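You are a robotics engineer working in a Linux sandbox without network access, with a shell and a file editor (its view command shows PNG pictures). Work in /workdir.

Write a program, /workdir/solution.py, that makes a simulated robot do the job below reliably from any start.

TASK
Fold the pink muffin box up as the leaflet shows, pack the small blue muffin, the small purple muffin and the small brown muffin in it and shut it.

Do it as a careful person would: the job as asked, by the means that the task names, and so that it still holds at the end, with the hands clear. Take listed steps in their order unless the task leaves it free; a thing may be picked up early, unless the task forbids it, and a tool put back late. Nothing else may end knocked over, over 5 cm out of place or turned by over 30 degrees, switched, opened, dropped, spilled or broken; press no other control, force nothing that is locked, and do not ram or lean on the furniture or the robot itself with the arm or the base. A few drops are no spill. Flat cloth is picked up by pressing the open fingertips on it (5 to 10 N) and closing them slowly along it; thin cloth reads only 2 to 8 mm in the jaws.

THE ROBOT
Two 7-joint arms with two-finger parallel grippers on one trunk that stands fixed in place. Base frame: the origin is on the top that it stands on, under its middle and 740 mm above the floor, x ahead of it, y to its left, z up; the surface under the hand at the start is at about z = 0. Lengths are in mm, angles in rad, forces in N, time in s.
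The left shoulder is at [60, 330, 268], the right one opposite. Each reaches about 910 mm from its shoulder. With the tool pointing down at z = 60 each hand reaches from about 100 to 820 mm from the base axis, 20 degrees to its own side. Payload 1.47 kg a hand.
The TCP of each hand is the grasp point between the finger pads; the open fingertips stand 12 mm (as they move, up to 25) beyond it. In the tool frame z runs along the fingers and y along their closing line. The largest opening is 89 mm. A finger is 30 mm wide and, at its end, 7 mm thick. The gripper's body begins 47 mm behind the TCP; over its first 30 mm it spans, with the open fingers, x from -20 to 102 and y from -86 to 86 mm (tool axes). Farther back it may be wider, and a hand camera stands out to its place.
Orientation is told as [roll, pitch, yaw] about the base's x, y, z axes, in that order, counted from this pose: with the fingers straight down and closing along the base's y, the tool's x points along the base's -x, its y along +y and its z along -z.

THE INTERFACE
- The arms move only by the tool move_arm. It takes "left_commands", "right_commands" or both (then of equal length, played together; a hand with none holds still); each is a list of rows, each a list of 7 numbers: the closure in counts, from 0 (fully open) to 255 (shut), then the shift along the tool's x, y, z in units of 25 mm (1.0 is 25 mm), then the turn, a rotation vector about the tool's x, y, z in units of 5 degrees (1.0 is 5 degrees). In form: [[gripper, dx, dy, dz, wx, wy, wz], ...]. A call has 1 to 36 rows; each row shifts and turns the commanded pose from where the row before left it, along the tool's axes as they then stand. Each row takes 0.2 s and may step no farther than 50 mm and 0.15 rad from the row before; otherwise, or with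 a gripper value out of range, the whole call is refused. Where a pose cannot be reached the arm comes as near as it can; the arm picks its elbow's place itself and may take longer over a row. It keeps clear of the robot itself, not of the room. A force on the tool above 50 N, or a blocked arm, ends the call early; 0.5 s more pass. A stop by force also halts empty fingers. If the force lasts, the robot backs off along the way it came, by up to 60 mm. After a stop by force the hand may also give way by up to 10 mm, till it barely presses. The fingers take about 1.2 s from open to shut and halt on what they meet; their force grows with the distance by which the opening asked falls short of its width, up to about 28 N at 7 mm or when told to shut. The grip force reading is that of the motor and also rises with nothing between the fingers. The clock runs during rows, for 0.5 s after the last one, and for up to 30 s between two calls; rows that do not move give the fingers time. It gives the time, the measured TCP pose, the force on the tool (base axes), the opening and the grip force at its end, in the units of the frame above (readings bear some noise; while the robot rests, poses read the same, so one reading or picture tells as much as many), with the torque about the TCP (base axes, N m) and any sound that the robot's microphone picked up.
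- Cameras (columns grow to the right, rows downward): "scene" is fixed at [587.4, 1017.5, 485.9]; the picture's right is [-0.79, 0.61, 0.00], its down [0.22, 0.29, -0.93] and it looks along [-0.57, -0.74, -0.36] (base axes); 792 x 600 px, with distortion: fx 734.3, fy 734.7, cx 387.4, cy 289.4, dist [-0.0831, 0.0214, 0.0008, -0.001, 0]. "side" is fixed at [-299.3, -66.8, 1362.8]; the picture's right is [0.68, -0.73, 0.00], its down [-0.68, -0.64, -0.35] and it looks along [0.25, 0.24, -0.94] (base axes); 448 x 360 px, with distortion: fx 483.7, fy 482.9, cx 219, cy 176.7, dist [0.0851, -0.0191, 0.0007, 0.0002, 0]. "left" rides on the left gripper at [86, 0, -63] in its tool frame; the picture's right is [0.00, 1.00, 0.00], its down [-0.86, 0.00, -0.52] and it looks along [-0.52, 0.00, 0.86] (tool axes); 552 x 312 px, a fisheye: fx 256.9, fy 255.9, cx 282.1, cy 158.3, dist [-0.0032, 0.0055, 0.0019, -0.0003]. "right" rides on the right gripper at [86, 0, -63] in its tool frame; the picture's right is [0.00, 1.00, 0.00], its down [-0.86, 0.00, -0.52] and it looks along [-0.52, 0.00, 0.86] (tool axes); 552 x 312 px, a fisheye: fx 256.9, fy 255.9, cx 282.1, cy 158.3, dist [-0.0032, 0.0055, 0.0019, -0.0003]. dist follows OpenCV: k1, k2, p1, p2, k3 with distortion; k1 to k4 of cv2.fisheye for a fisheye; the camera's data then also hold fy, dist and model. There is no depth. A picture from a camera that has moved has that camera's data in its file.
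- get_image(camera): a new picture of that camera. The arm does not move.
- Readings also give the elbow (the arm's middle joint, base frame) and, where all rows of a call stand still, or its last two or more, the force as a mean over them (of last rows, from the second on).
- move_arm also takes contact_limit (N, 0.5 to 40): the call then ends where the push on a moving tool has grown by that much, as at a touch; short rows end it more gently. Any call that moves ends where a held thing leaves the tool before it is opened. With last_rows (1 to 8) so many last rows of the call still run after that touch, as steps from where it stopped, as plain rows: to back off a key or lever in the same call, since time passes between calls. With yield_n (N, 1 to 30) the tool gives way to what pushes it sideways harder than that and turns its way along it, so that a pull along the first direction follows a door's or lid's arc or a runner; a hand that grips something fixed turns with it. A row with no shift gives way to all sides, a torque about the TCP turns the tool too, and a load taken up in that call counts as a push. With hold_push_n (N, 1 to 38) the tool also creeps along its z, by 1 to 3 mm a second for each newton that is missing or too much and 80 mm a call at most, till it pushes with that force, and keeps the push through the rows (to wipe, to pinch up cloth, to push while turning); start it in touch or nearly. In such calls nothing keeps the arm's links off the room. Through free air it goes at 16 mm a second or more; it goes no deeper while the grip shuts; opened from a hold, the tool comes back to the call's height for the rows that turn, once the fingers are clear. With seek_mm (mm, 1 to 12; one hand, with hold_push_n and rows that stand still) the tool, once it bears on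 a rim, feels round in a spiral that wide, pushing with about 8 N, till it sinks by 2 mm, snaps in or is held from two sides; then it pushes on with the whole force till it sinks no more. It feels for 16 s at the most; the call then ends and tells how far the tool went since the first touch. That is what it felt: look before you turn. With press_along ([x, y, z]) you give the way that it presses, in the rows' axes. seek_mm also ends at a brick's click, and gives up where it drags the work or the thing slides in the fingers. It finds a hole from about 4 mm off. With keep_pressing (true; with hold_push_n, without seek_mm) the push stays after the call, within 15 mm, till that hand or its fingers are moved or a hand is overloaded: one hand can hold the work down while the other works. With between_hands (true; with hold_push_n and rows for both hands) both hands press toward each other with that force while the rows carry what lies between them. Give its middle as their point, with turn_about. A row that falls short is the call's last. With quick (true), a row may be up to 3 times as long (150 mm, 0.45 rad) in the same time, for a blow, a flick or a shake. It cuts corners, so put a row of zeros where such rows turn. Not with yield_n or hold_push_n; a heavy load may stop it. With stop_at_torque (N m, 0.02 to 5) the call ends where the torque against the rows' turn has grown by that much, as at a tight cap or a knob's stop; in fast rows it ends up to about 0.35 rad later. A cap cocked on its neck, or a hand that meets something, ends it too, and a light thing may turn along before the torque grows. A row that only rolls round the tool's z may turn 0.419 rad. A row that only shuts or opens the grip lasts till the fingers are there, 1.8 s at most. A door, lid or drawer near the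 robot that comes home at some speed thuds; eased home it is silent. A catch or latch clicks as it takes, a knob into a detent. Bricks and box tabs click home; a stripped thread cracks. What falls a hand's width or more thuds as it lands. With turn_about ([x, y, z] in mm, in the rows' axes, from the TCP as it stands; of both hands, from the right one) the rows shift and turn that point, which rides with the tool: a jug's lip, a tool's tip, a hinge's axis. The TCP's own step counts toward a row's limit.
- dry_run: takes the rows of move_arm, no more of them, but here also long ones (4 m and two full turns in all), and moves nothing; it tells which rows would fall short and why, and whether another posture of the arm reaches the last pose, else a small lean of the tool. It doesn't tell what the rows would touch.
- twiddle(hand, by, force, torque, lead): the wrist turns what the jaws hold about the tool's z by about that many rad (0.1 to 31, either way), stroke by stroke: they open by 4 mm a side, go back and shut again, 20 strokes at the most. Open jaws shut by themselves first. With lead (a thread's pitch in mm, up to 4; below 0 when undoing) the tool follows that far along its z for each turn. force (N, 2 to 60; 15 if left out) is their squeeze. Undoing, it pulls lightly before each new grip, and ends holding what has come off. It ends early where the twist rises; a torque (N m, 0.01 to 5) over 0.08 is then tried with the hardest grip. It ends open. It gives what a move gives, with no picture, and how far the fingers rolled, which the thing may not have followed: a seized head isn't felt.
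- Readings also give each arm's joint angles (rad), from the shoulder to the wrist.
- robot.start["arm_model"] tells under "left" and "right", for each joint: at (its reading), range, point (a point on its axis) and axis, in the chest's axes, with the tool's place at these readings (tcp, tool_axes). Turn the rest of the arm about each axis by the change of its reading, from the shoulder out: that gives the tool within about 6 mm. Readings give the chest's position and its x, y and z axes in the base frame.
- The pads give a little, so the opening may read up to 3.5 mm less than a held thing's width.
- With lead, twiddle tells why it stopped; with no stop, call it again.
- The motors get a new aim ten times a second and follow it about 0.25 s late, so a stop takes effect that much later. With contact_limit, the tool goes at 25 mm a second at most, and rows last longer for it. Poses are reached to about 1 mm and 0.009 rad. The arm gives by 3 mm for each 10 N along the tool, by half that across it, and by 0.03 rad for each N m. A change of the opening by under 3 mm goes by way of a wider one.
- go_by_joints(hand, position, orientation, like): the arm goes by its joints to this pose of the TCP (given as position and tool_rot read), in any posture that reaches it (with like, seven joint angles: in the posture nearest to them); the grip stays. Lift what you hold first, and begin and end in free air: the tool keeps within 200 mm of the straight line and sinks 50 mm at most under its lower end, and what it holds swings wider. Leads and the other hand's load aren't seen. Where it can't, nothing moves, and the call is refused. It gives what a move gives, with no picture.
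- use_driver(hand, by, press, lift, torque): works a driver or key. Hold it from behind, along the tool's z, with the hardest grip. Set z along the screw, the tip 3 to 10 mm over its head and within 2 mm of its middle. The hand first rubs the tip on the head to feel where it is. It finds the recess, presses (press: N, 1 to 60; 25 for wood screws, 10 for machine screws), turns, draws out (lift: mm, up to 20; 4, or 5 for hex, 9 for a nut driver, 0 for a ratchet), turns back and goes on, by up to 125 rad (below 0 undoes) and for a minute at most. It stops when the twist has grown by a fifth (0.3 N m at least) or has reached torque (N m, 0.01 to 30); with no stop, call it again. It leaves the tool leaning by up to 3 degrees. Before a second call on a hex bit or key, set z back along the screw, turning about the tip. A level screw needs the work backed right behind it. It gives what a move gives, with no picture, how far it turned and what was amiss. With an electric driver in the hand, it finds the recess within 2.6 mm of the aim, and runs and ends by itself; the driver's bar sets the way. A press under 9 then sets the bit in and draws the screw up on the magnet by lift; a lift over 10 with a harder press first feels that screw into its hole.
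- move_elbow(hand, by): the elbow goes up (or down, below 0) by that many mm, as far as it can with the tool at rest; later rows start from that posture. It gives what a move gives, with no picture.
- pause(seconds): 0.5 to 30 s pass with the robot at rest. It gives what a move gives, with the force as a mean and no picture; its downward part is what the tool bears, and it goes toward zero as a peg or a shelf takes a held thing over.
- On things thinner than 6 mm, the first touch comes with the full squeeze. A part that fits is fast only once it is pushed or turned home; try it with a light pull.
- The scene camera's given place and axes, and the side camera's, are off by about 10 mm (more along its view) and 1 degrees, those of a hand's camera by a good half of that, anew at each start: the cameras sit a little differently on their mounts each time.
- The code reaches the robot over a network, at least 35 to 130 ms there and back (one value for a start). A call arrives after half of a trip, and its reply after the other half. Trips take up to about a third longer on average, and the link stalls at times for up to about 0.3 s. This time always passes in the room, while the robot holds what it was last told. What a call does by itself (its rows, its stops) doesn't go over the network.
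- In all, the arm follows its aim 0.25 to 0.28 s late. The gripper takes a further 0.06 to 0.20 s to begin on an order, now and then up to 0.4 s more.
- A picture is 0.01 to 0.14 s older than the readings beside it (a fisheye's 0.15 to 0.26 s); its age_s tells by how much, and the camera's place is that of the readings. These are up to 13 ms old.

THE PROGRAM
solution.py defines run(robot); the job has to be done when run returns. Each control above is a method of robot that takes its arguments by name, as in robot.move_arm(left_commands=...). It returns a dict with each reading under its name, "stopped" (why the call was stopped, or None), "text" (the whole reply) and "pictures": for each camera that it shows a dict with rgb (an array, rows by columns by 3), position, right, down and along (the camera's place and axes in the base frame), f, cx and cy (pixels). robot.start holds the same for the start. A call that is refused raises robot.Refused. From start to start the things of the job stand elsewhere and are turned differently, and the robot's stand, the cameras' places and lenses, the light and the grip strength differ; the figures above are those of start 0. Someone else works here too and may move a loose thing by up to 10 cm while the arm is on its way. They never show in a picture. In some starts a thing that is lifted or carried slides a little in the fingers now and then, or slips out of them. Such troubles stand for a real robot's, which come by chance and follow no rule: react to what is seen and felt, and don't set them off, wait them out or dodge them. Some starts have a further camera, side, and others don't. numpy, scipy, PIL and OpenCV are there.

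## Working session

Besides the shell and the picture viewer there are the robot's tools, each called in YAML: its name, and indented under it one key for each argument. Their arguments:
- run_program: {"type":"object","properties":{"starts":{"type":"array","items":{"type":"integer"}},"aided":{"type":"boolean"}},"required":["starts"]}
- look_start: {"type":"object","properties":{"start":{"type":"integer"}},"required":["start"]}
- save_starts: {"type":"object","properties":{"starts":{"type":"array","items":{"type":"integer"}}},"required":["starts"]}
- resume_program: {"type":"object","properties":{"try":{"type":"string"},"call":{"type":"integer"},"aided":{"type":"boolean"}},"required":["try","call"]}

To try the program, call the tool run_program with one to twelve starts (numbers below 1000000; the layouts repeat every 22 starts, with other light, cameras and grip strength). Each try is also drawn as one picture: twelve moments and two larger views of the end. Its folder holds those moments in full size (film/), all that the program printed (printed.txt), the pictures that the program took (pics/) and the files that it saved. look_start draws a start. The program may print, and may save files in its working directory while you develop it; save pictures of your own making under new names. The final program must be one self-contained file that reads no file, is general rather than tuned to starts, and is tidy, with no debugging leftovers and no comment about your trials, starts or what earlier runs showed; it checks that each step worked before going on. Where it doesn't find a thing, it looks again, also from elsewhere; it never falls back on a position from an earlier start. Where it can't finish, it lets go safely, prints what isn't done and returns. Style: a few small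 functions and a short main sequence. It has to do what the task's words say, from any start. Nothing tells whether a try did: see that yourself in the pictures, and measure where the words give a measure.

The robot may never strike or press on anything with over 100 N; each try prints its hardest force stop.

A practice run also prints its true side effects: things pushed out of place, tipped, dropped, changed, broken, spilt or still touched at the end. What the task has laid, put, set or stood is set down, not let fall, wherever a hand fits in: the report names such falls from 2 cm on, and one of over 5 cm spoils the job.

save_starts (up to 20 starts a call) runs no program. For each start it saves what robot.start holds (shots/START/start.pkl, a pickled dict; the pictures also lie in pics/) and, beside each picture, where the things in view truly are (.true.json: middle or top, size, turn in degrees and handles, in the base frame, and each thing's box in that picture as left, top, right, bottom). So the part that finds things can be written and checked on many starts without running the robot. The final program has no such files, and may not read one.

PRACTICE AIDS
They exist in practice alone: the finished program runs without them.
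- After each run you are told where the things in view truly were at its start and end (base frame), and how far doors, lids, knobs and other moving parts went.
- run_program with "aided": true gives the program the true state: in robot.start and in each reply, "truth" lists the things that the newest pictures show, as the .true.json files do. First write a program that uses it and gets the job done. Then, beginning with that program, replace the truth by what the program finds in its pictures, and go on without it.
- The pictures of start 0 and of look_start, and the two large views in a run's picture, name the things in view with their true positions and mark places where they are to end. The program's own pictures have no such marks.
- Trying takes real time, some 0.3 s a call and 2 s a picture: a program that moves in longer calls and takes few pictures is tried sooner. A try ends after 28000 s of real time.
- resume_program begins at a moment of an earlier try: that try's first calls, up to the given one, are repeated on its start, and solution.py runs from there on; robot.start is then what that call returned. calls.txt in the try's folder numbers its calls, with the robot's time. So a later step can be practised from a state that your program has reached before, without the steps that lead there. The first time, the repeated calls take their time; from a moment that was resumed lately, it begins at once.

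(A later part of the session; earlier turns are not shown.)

run_program:
  starts: [3017,4003,4004,4005,4007,4013]
  aided: true

```text
start 3017: the program ran to its end; ended at 1074 s after 590 calls; force stops 0; side effects: none; picture: runs/068_start3017/film.png
truly, at the start (base frame, mm): pink muffin box middle [74.0, -149.0, 2.0], turned 174.0 degrees; small blue muffin middle [98.0, 196.0, 21.0], turned 83.0 degrees; pink muffin box inside top [74.0, -151.0, 3.0], turned 174.0 degrees; small purple muffin middle [186.0, 193.0, 21.0], turned 153.0 degrees; small brown muffin middle [273.0, 174.0, 21.0], turned -137.0 degrees; box leaflet middle [336.0, -176.0, 133.0], turned -89.0 degrees; pink muffin box left side middle [176.0, -159.0, 2.0], turned to -0.0 degrees (shut 90.0, open 0.0); pink muffin box left front ear middle [187.0, -53.0, 2.0], turned to -0.0 degrees (shut 90.0, open 0.0); long platter middle [186.0, 189.0, 6.0], turned -97.0 degrees; pink muffin box left back ear middle [165.0, -266.0, 2.0], turned to 0.0 degrees (shut 90.0, open 0.0)
truly, at the end (base frame, mm): pink muffin box middle [141.0, -36.0, 2.0], turned 179.0 degrees; small blue muffin middle [167.0, -13.0, 20.0], turned 157.0 degrees; pink muffin box inside top [141.0, -37.0, 3.0], turned 179.0 degrees; small purple muffin middle [107.0, -12.0, 20.0], turned -161.0 degrees; small brown muffin middle [140.0, -66.0, 20.0], turned 152.0 degrees; box leaflet middle [341.0, -179.0, 133.0], turned -88.0 degrees; pink muffin box left back ear middle [188.0, -114.0, 27.0], turned to 91.2 degrees (shut 90.0, open 0.0); pink muffin box left lid wing middle [213.0, -41.0, 31.0], turned to 89.7 degrees (shut 90.0, open 0.0); pink muffin box left side middle [217.0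, -37.0, 27.0], turned to 90.1 degrees (shut 90.0, open 0.0); pink muffin box lid middle [141.0, -43.0, 51.0], turned to 93.3 degrees (shut 90.0, open 0.0); pink muffin box back wall middle [140.0, -118.0, 27.0], turned to 87.8 degrees (shut 90.0, open 0.0); pink muffin box wall top middle [142.0, 43.0, 53.0], turned to 88.8 degrees (shut 90.0, open 0.0); pink muffin box right back ear middle [92.0, -112.0, 27.0], turned to 91.4 degrees (shut 90.0, open 0.0); pink muffin box left front ear middle [189.0, 42.0, 27.0], turned to 89.6 degrees (shut 90.0, open 0.0); pink muffin box lid flap middle [142.0, 35.0, 29.0], turned to 86.5 degrees (shut 90.0, open 0.0); pink muffin box inner wall middle [142.0, 39.0, 27.0], turned to 90.4 degrees (shut 90.0, open 0.0)
truly, parts that move: pink muffin box left side turns from 90 (shut) to 0 (open) degrees: -0 at the start, -0 to 160.3 on the way, 90.1 at the end; pink muffin box left front ear turns from 90 (shut) to 0 (open) degrees: -0 at the start, -75.8 to 170.7 on the way, 89.6 at the end; pink muffin box left back ear turns from 90 (shut) to 0 (open) degrees: 0 at the start, -75.7 to 172 on the way, 91.2 at the end; pink muffin box front wall turns from 90 (shut) to 0 (open) degrees: -0 at the start, -0.4 to 90.6 on the way, 89.4 at the end; pink muffin box wall top turns from 90 (shut) to 0 (open) degrees: -0 at the start, -0.3 to 91.9 on the way, 88.8 at the end; pink muffin box back wall turns from 90 (shut) to 0 (open) degrees: -0 at the start, -1.9 to 90.6 on the way, 87.8 at the end; pink muffin box inner wall turns from 90 (shut) to 0 (open) degrees: 0 at the start, 0 to 154.8 on the way, 90.4 at the end; pink muffin box left lid wing turns from 90 (shut) to 0 (open) degrees: 0 at the start, 0 to 167.8 on the way, 89.7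 at the end
Again: an ear catches on the blank
Again: an ear catches on the blank
The box is folded, packed and shut.

start 4003: the program ran to its end; ended at 1040 s after 540 calls; force stops 0; side effects: none; picture: runs/068_start4003/film.png
truly, at the start (base frame, mm): pink muffin box middle [150.0, 142.0, 2.0], turned 174.0 degrees; small blue muffin middle [31.0, 527.0, 21.0], turned 74.0 degrees; pink muffin box inside top [150.0, 140.0, 3.0], turned 174.0 degrees; small purple muffin middle [118.0, 510.0, 21.0], turned 144.0 degrees; small brown muffin middle [200.0, 478.0, 21.0], turned -146.0 degrees; box leaflet middle [417.0, 168.0, 133.0], turned -108.0 degrees; pink muffin box left back ear middle [241.0, 25.0, 2.0], turned to 0.0 degrees (shut 90.0, open 0.0); pink muffin box left side middle [252.0, 131.0, 2.0], turned to -0.0 degrees (shut 90.0, open 0.0); pink muffin box left lid wing middle [220.0, -79.0, 2.0], turned to 0.0 degrees (shut 90.0, open 0.0); pink muffin box left front ear middle [262.0, 238.0, 2.0], turned to -0.0 degrees (shut 90.0, open 0.0); folded blue t-shirt middle [292.0, 871.0, 31.0], turned -89.0 degrees; long platter middle [117.0, 506.0, 6.0], turned -106.0 degrees; pink muffin box back wall middle [139.0, 35.0, 2.0], turned to -0.0 degrees (shut 90.0, open 0.0); folded navy t-shirt middle [295.0, 875.0, 10.0], turned -91.0 degrees; pink muffin box lid middle [129.0, -67.0, 2.0], turned to 0.0 degrees (shut 90.0, open 0.0); pink muffin box front wall middle [161.0, 248.0, 2.0], turned to -0.0 degrees (shut 90.0, open 0.0)
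truly, at the end (base frame, mm): pink muffin box middle [169.0, 181.0, 2.0], turned 179.0 degrees; small blue muffin middle [138.0, 206.0, 20.0], turned -10.0 degrees; pink muffin box inside top [169.0, 180.0, 3.0], turned 179.0 degrees; small purple muffin middle [199.0, 204.0, 20.0], turned 73.0 degrees; small brown muffin middle [169.0, 152.0, 20.0], turned 77.0 degrees; box leaflet middle [418.0, 166.0, 133.0], turned -107.0 degrees; pink muffin box left lid wing middle [240.0, 176.0, 31.0], turned to 93.3 degrees (shut 90.0, open 0.0); pink muffin box lid middle [169.0, 174.0, 51.0], turned to 93.5 degrees (shut 90.0, open 0.0); pink muffin box left side middle [246.0, 180.0, 27.0], turned to 89.9 degrees (shut 90.0, open 0.0); pink muffin box left back ear middle [216.0, 103.0, 27.0], turned to 91.5 degrees (shut 90.0, open 0.0); pink muffin box wall top middle [171.0, 260.0, 53.0], turned to 85.5 degrees (shut 90.0, open 0.0); pink muffin box back wall middle [168.0, 99.0, 27.0], turned to 87.8 degrees (shut 90.0, open 0.0); pink muffin box left front ear middle [218.0, 259.0, 27.0], turned to 89.6 degrees (shut 90.0, open 0.0); pink muffin box lid flap middle [171.0, 252.0, 28.0], turned to 86.3 degrees (shut 90.0, open 0.0); pink muffin box inner wall middle [171.0, 256.0, 28.0], turned to 93.7 degrees (shut 90.0, open 0.0); pink muffin box right back ear middle [120.0, 105.0, 27.0], turned to 91.7 degrees (shut 90.0, open 0.0)
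truly, parts that move: pink muffin box left back ear turns from 90 (shut) to 0 (open) degrees: 0 at the start, -72.8 to 169.7 on the way, 91.5 at the end; pink muffin box left side turns from 90 (shut) to 0 (open) degrees: -0 at the start, -0 to 159.5 on the way, 89.9 at the end; pink muffin box left lid wing turns from 90 (shut) to 0 (open) degrees: 0 at the start, 0 to 171.8 on the way, 93.3 at the end; pink muffin box left front ear turns from 90 (shut) to 0 (open) degrees: -0 at the start, -72.8 to 171.5 on the way, 89.6 at the end; pink muffin box back wall turns from 90 (shut) to 0 (open) degrees: -0 at the start, -0.6 to 90.6 on the way, 87.8 at the end; pink muffin box lid turns from 90 (shut) to 0 (open) degrees: 0 at the start, -0.6 to 93.6 on the way, 93.5 at the end; pink muffin box front wall turns from 90 (shut) to 0 (open) degrees: -0 at the start, -0.2 to 90.6 on the way, 89.5 at the end; pink muffin box inner wall turns from 90 (shut) to 0 (open) degrees: 0 at the start, 0 to 154.8 on the way, 93.7 at the end
Again: an ear catches on the blank
The box is folded, packed and shut.

start 4004: the program ran to its end; ended at 1063 s after 549 calls; force stops 0; side effects: none; picture: runs/068_start4004/film.png
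truly, at the start (base frame, mm): pink muffin box middle [194.0, 155.0, 2.0], turned 176.0 degrees; small blue muffin middle [206.0, 473.0, 21.0], turned -111.0 degrees; pink muffin box inside top [194.0, 153.0, 3.0], turned 176.0 degrees; small purple muffin middle [121.0, 497.0, 21.0], turned -41.0 degrees; small brown muffin middle [42.0, 537.0, 21.0], turned 29.0 degrees; box leaflet middle [417.0, 121.0, 133.0], turned -92.0 degrees; pink muffin box left back ear middle [289.0, 41.0, 2.0], turned to 0.0 degrees (shut 90.0, open 0.0); pink muffin box left side middle [296.0, 148.0, 2.0], turned to -0.0 degrees (shut 90.0, open 0.0); pink muffin box left lid wing middle [271.0, -64.0, 2.0], turned to 0.0 degrees (shut 90.0, open 0.0); pink muffin box back wall middle [187.0, 48.0, 2.0], turned to -0.0 degrees (shut 90.0, open 0.0); pink muffin box left front ear middle [303.0, 255.0, 2.0], turned to -0.0 degrees (shut 90.0, open 0.0); pink muffin box lid middle [180.0, -54.0, 2.0], turned to 0.0 degrees (shut 90.0, open 0.0); folded blue t-shirt middle [292.0, 871.0, 31.0], turned -89.0 degrees; pink muffin box front wall middle [202.0, 262.0, 2.0], turned to -0.0 degrees (shut 90.0, open 0.0); long platter middle [123.0, 501.0, 6.0], turned 69.0 degrees; pink muffin box wall top middle [204.0, 291.0, 2.0], turned to -0.0 degrees (shut 90.0, open 0.0)
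truly, at the end (base frame, mm): pink muffin box middle [219.0, 196.0, 2.0], turned 180.0 degrees; pink muffin box inside top [219.0, 194.0, 3.0], turned 180.0 degrees; small brown muffin middle [218.0, 164.0, 20.0], turned -157.0 degrees; box leaflet middle [421.0, 123.0, 133.0], turned -92.0 degrees; pink muffin box left back ear middle [266.0, 118.0, 27.0], turned to 91.6 degrees (shut 90.0, open 0.0); pink muffin box lid middle [219.0, 189.0, 50.0], turned to 93.8 degrees (shut 90.0, open 0.0); pink muffin box back wall middle [219.0, 113.0, 27.0], turned to 87.8 degrees (shut 90.0, open 0.0); pink muffin box left lid wing middle [290.0, 191.0, 31.0], turned to 93.6 degrees (shut 90.0, open 0.0); pink muffin box left side middle [296.0, 195.0, 27.0], turned to 90.2 degrees (shut 90.0, open 0.0); pink muffin box right back ear middle [171.0, 119.0, 27.0], turned to 91.6 degrees (shut 90.0, open 0.0); pink muffin box wall top middle [220.0, 274.0, 53.0], turned to 86.9 degrees (shut 90.0, open 0.0); pink muffin box right lid wing middle [148.0, 192.0, 31.0], turned to 93.3 degrees (shut 90.0, open 0.0); pink muffin box right side middle [143.0, 196.0, 27.0], turned to 90.2 degrees (shut 90.0, open 0.0); pink muffin box left front ear middle [267.0, 274.0, 27.0], turned to 89.6 degrees (shut 90.0, open 0.0); pink muffin box lid flap middle [220.0, 266.0, 27.0], turned to 86.0 degrees (shut 90.0, open 0.0); pink muffin box inner wall middle [220.0, 271.0, 28.0], turned to 92.3 degrees (shut 90.0, open 0.0)
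truly, parts that move: pink muffin box left back ear turns from 90 (shut) to 0 (open) degrees: 0 at the start, -77.8 to 169.5 on the way, 91.6 at the end; pink muffin box left side turns from 90 (shut) to 0 (open) degrees: -0 at the start, -0 to 160.9 on the way, 90.2 at the end; pink muffin box left lid wing turns from 90 (shut) to 0 (open) degrees: 0 at the start, 0 to 171 on the way, 93.6 at the end; pink muffin box back wall turns from 90 (shut) to 0 (open) degrees: -0 at the start, -1 to 90.6 on the way, 87.8 at the end; pink muffin box left front ear turns from 90 (shut) to 0 (open) degrees: -0 at the start, -77.8 to 170.4 on the way, 89.6 at the end; pink muffin box lid turns from 90 (shut) to 0 (open) degrees: 0 at the start, -0.7 to 93.8 on the way, 93.8 at the end; pink muffin box front wall turns from 90 (shut) to 0 (open) degrees: -0 at the start, -0.2 to 90.6 on the way, 89.4 at the end; pink muffin box wall top turns from 90 (shut) to 0 (open) degrees: -0 at the start, -0.3 to 90.3 on the way, 86.9 at the end
Again: an ear catches on the blank
The box is folded, packed and shut.

start 4005: the program ran to its end; ended at 996 s after 546 calls; force stops 0; side effects: none; picture: runs/068_start4005/film.png
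truly, at the start (base frame, mm): pink muffin box middle [126.0, 154.0, 2.0], turned 166.0 degrees; small blue muffin middle [213.0, 589.0, 21.0], turned 33.0 degrees; pink muffin box inside top [126.0, 153.0, 3.0], turned 166.0 degrees; small purple muffin middle [268.0, 519.0, 21.0], turned 103.0 degrees; small brown muffin middle [309.0, 441.0, 21.0], turned 173.0 degrees; box leaflet middle [396.0, 110.0, 133.0], turned -89.0 degrees; pink muffin box left back ear middle [199.0, 26.0, 2.0], turned to 0.0 degrees (shut 90.0, open 0.0); pink muffin box left side middle [225.0, 130.0, 2.0], turned to -0.0 degrees (shut 90.0, open 0.0); folded blue t-shirt middle [292.0, 871.0, 31.0], turned -89.0 degrees; pink muffin box left lid wing middle [164.0, -74.0, 2.0], turned to 0.0 degrees (shut 90.0, open 0.0); pink muffin box left front ear middle [251.0, 234.0, 2.0], turned to -0.0 degrees (shut 90.0, open 0.0); folded navy t-shirt middle [295.0, 875.0, 10.0], turned -91.0 degrees; pink muffin box back wall middle [100.0, 50.0, 2.0], turned to -0.0 degrees (shut 90.0, open 0.0); long platter middle [264.0, 517.0, 6.0], turned -147.0 degrees; pink muffin box lid middle [75.0, -49.0, 2.0], turned to 0.0 degrees (shut 90.0, open 0.0); pink muffin box front wall middle [152.0, 259.0, 2.0], turned to -0.0 degrees (shut 90.0, open 0.0)
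truly, at the end (base frame, mm): pink muffin box middle [206.0, 195.0, 2.0], turned 180.0 degrees; pink muffin box inside top [206.0, 194.0, 3.0], turned 180.0 degrees; box leaflet middle [406.0, 107.0, 133.0], turned -88.0 degrees; pink muffin box left back ear middle [254.0, 117.0, 27.0], turned to 89.5 degrees (shut 90.0, open 0.0); pink muffin box lid middle [206.0, 188.0, 51.0], turned to 93.7 degrees (shut 90.0, open 0.0); pink muffin box back wall middle [206.0, 113.0, 27.0], turned to 87.6 degrees (shut 90.0, open 0.0); pink muffin box left lid wing middle [277.0, 191.0, 31.0], turned to 93.5 degrees (shut 90.0, open 0.0); pink muffin box left side middle [283.0, 195.0, 27.0], turned to 90.2 degrees (shut 90.0, open 0.0); pink muffin box right back ear middle [158.0, 117.0, 27.0], turned to 89.5 degrees (shut 90.0, open 0.0); pink muffin box wall top middle [207.0, 274.0, 53.0], turned to 86.2 degrees (shut 90.0, open 0.0); pink muffin box right lid wing middle [135.0, 191.0, 31.0], turned to 91.5 degrees (shut 90.0, open 0.0); pink muffin box right side middle [130.0, 196.0, 27.0], turned to 90.3 degrees (shut 90.0, open 0.0); pink muffin box left front ear middle [254.0, 274.0, 27.0], turned to 89.6 degrees (shut 90.0, open 0.0); pink muffin box lid flap middle [206.0, 266.0, 28.0], turned to 86.1 degrees (shut 90.0, open 0.0); pink muffin box inner wall middle [206.0, 270.0, 28.0], turned to 93.0 degrees (shut 90.0, open 0.0); pink muffin box front wall middle [207.0, 277.0, 27.0], turned to 89.5 degrees (shut 90.0, open 0.0)
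truly, parts that move: pink muffin box left back ear turns from 90 (shut) to 0 (open) degrees: 0 at the start, -76.8 to 169.7 on the way, 89.5 at the end; pink muffin box left side turns from 90 (shut) to 0 (open) degrees: -0 at the start, -0 to 160.6 on the way, 90.2 at the end; pink muffin box left lid wing turns from 90 (shut) to 0 (open) degrees: 0 at the start, 0 to 171.6 on the way, 93.5 at the end; pink muffin box left front ear turns from 90 (shut) to 0 (open) degrees: -0 at the start, -76.9 to 169.9 on the way, 89.6 at the end; pink muffin box back wall turns from 90 (shut) to 0 (open) degrees: -0 at the start, -0.9 to 90.5 on the way, 87.6 at the end; pink muffin box lid turns from 90 (shut) to 0 (open) degrees: 0 at the start, -0.6 to 93.7 on the way, 93.7 at the end; pink muffin box front wall turns from 90 (shut) to 0 (open) degrees: -0 at the start, -0.2 to 90.6 on the way, 89.5 at the end; pink muffin box inner wall turns from 90 (shut) to 0 (open) degrees: 0 at the start, 0 to 154.8 on the way, 93 at the end
Again: an ear catches on the blank
The box is folded, packed and shut.

start 4007: the program ran to its end; ended at 1024 s after 564 calls; force stops 0; side effects: none; picture: runs/068_start4007/film.png
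truly, at the start (base frame, mm): pink muffin box middle [74.0, -149.0, 2.0], turned 174.0 degrees; small blue muffin middle [98.0, 196.0, 21.0], turned 83.0 degrees; pink muffin box inside top [74.0, -151.0, 3.0], turned 174.0 degrees; small purple muffin middle [187.0, 193.0, 21.0], turned 153.0 degrees; small brown muffin middle [273.0, 174.0, 21.0], turned -137.0 degrees; box leaflet middle [336.0, -176.0, 133.0], turned -89.0 degrees; pink muffin box left front ear middle [187.0, -53.0, 2.0], turned to -0.0 degrees (shut 90.0, open 0.0); pink muffin box left side middle [176.0, -160.0, 2.0], turned to -0.0 degrees (shut 90.0, open 0.0); long platter middle [186.0, 189.0, 6.0], turned -97.0 degrees; pink muffin box left back ear middle [165.0, -266.0, 2.0], turned to 0.0 degrees (shut 90.0, open 0.0); folded blue t-shirt middle [242.0, 571.0, 31.0], turned -89.0 degrees; pink muffin box front wall middle [85.0, -42.0, 2.0], turned to -0.0 degrees (shut 90.0, open 0.0); pink muffin box wall top middle [88.0, -14.0, 2.0], turned to -0.0 degrees (shut 90.0, open 0.0)
truly, at the end (base frame, mm): pink muffin box middle [144.0, -60.0, 2.0], turned 179.0 degrees; pink muffin box inside top [144.0, -62.0, 3.0], turned 179.0 degrees; small brown muffin middle [143.0, -90.0, 20.0], turned 151.0 degrees; box leaflet middle [339.0, -176.0, 133.0], turned -90.0 degrees; pink muffin box left lid wing middle [215.0, -66.0, 32.0], turned to 93.1 degrees (shut 90.0, open 0.0); pink muffin box left side middle [220.0, -62.0, 27.0], turned to 89.9 degrees (shut 90.0, open 0.0); pink muffin box left back ear middle [190.0, -140.0, 27.0], turned to 89.5 degrees (shut 90.0, open 0.0); pink muffin box lid middle [144.0, -67.0, 51.0], turned to 93.3 degrees (shut 90.0, open 0.0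); pink muffin box back wall middle [142.0, -143.0, 27.0], turned to 87.6 degrees (shut 90.0, open 0.0); pink muffin box wall top middle [146.0, 18.0, 53.0], turned to 88.9 degrees (shut 90.0, open 0.0); pink muffin box left front ear middle [193.0, 17.0, 27.0], turned to 89.6 degrees (shut 90.0, open 0.0); pink muffin box right back ear middle [94.0, -137.0, 27.0], turned to 89.5 degrees (shut 90.0, open 0.0); pink muffin box lid flap middle [145.0, 10.0, 29.0], turned to 86.4 degrees (shut 90.0, open 0.0); pink muffin box inner wall middle [145.0, 15.0, 27.0], turned to 90.3 degrees (shut 90.0, open 0.0); pink muffin box front wall middle [146.0, 22.0, 27.0], turned to 89.4 degrees (shut 90.0, open 0.0); pink muffin box right lid wing middle [72.0, -63.0, 32.0], turned to 92.0 degrees (shut 90.0, open 0.0)
truly, parts that move: pink muffin box left front ear turns from 90 (shut) to 0 (open) degrees: -0 at the start, -74.3 to 169.4 on the way, 89.6 at the end; pink muffin box left side turns from 90 (shut) to 0 (open) degrees: -0 at the start, -0 to 159.9 on the way, 89.9 at the end; pink muffin box left back ear turns from 90 (shut) to 0 (open) degrees: 0 at the start, -74.2 to 170.1 on the way, 89.5 at the end; pink muffin box front wall turns from 90 (shut) to 0 (open) degrees: -0 at the start, -0.2 to 90.5 on the way, 89.4 at the end; pink muffin box wall top turns from 90 (shut) to 0 (open) degrees: -0 at the start, -0.3 to 92 on the way, 88.9 at the end; pink muffin box inner wall turns from 90 (shut) to 0 (open) degrees: 0 at the start, 0 to 154.8 on the way, 90.3 at the end; pink muffin box back wall turns from 90 (shut) to 0 (open) degrees: -0 at the start, -2 to 90.5 on the way, 87.6 at the end; pink muffin box left lid wing turns from 90 (shut) to 0 (open)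 degrees: 0 at the start, 0 to 170.2 on the way, 93.1 at the end
Again: an ear catches on the blank
The box is folded, packed and shut.

start 4013: the program ran to its end; ended at 1067 s after 549 calls; force stops 0; side effects: none; picture: runs/068_start4013/film.png
truly, at the start (base frame, mm): pink muffin box middle [138.0, 141.0, 2.0], turned 174.0 degrees; small blue muffin middle [51.0, 567.0, 21.0], turned 79.0 degrees; pink muffin box inside top [138.0, 139.0, 3.0], turned 174.0 degrees; small purple muffin middle [139.0, 557.0, 21.0], turned 149.0 degrees; small brown muffin middle [224.0, 533.0, 21.0], turned -141.0 degrees; box leaflet middle [416.0, 230.0, 133.0], turned -96.0 degrees; pink muffin box left back ear middle [228.0, 24.0, 2.0], turned to 0.0 degrees (shut 90.0, open 0.0); pink muffin box left side middle [239.0, 130.0, 2.0], turned to -0.0 degrees (shut 90.0, open 0.0); long platter middle [138.0, 554.0, 6.0], turned -101.0 degrees; pink muffin box left lid wing middle [206.0, -80.0, 2.0], turned to 0.0 degrees (shut 90.0, open 0.0); folded blue t-shirt middle [292.0, 871.0, 31.0], turned -89.0 degrees; pink muffin box left front ear middle [251.0, 237.0, 2.0], turned to -0.0 degrees (shut 90.0, open 0.0); pink muffin box back wall middle [126.0, 34.0, 2.0], turned to -0.0 degrees (shut 90.0, open 0.0); folded navy t-shirt middle [295.0, 875.0, 10.0], turned -91.0 degrees; pink muffin box lid middle [115.0, -67.0, 2.0], turned to 0.0 degrees (shut 90.0, open 0.0); pink muffin box front wall middle [149.0, 248.0, 2.0], turned to -0.0 degrees (shut 90.0, open 0.0)
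truly, at the end (base frame, mm): pink muffin box middle [212.0, 191.0, 2.0], turned 179.0 degrees; small blue muffin middle [243.0, 216.0, 20.0], turned -13.0 degrees; pink muffin box inside top [212.0, 189.0, 3.0], turned 179.0 degrees; small purple muffin middle [176.0, 214.0, 20.0], turned 77.0 degrees; small brown muffin middle [210.0, 161.0, 20.0], turned 77.0 degrees; box leaflet middle [426.0, 235.0, 133.0], turned -96.0 degrees; pink muffin box lid middle [212.0, 184.0, 50.0], turned to 93.8 degrees (shut 90.0, open 0.0); pink muffin box left lid wing middle [282.0, 186.0, 31.0], turned to 93.8 degrees (shut 90.0, open 0.0); pink muffin box wall top middle [212.0, 269.0, 53.0], turned to 86.0 degrees (shut 90.0, open 0.0); pink muffin box left side middle [288.0, 190.0, 27.0], turned to 90.1 degrees (shut 90.0, open 0.0); pink muffin box left back ear middle [259.0, 112.0, 27.0], turned to 90.8 degrees (shut 90.0, open 0.0); pink muffin box left front ear middle [260.0, 269.0, 27.0], turned to 89.6 degrees (shut 90.0, open 0.0); pink muffin box back wall middle [211.0, 108.0, 27.0], turned to 87.7 degrees (shut 90.0, open 0.0); pink muffin box lid flap middle [212.0, 261.0, 27.0], turned to 86.0 degrees (shut 90.0, open 0.0); pink muffin box inner wall middle [212.0, 265.0, 28.0], turned to 93.2 degrees (shut 90.0, open 0.0); pink muffin box front wall middle [213.0, 273.0, 27.0], turned to 89.5 degrees (shut 90.0, open 0.0)
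truly, parts that move: pink muffin box left back ear turns from 90 (shut) to 0 (open) degrees: 0 at the start, -72.6 to 170.8 on the way, 90.8 at the end; pink muffin box left side turns from 90 (shut) to 0 (open) degrees: -0 at the start, -0 to 159.4 on the way, 90.1 at the end; pink muffin box left lid wing turns from 90 (shut) to 0 (open) degrees: 0 at the start, 0 to 171.8 on the way, 93.8 at the end; pink muffin box left front ear turns from 90 (shut) to 0 (open) degrees: -0 at the start, -72.6 to 170.8 on the way, 89.6 at the end; pink muffin box back wall turns from 90 (shut) to 0 (open) degrees: -0 at the start, -0.9 to 90.7 on the way, 87.7 at the end; pink muffin box lid turns from 90 (shut) to 0 (open) degrees: 0 at the start, -0.6 to 93.8 on the way, 93.8 at the end; pink muffin box front wall turns from 90 (shut) to 0 (open) degrees: -0 at the start, -0.2 to 90.6 on the way, 89.5 at the end; pink muffin box inner wall turns from 90 (shut) to 0 (open) degrees: 0 at the start, 0 to 154.8 on the way, 93.2 at the end
Again: an ear catches on the blank
The box is folded, packed and shut.
```

```bash
cd /workdir; for r in runs/068*; do echo $r; grep "PRINT\|INJECT\|short\|leant\|END" $r/log.txt | cut -c1-190; done
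```

```text
runs/068_start3017
PRINT Again: an ear catches on the blank
INJECT shove
INJECT jam at ear 3
PRINT Again: an ear catches on the blank
INJECT before raise_back_wall
INJECT shove
PRINT The box is folded, packed and shut.
END 1071.5
runs/068_start4003
INJECT jam at ear 3
PRINT Again: an ear catches on the blank
INJECT shove
INJECT before fold_front
INJECT shove
PRINT The box is folded, packed and shut.
END 1038.0
runs/068_start4004
INJECT jam at ear 4
PRINT Again: an ear catches on the blank
INJECT shove
INJECT before fold_front
INJECT shove
PRINT The box is folded, packed and shut.
END 1060.6
runs/068_start4005
INJECT jam at ear 1
PRINT Again: an ear catches on the blank
INJECT shove
INJECT before raise_back_wall
INJECT shove
PRINT The box is folded, packed and shut.
END 994.2
runs/068_start4007
INJECT jam at ear 1
PRINT Again: an ear catches on the blank
INJECT shove
INJECT before fold_flap
INJECT shove
PRINT The box is folded, packed and shut.
END 1022.1
runs/068_start4013
INJECT jam at ear 3
PRINT Again: an ear catches on the blank
INJECT shove
INJECT before raise_back_wall
INJECT shove
PRINT The box is folded, packed and shut.
END 1065.2
```

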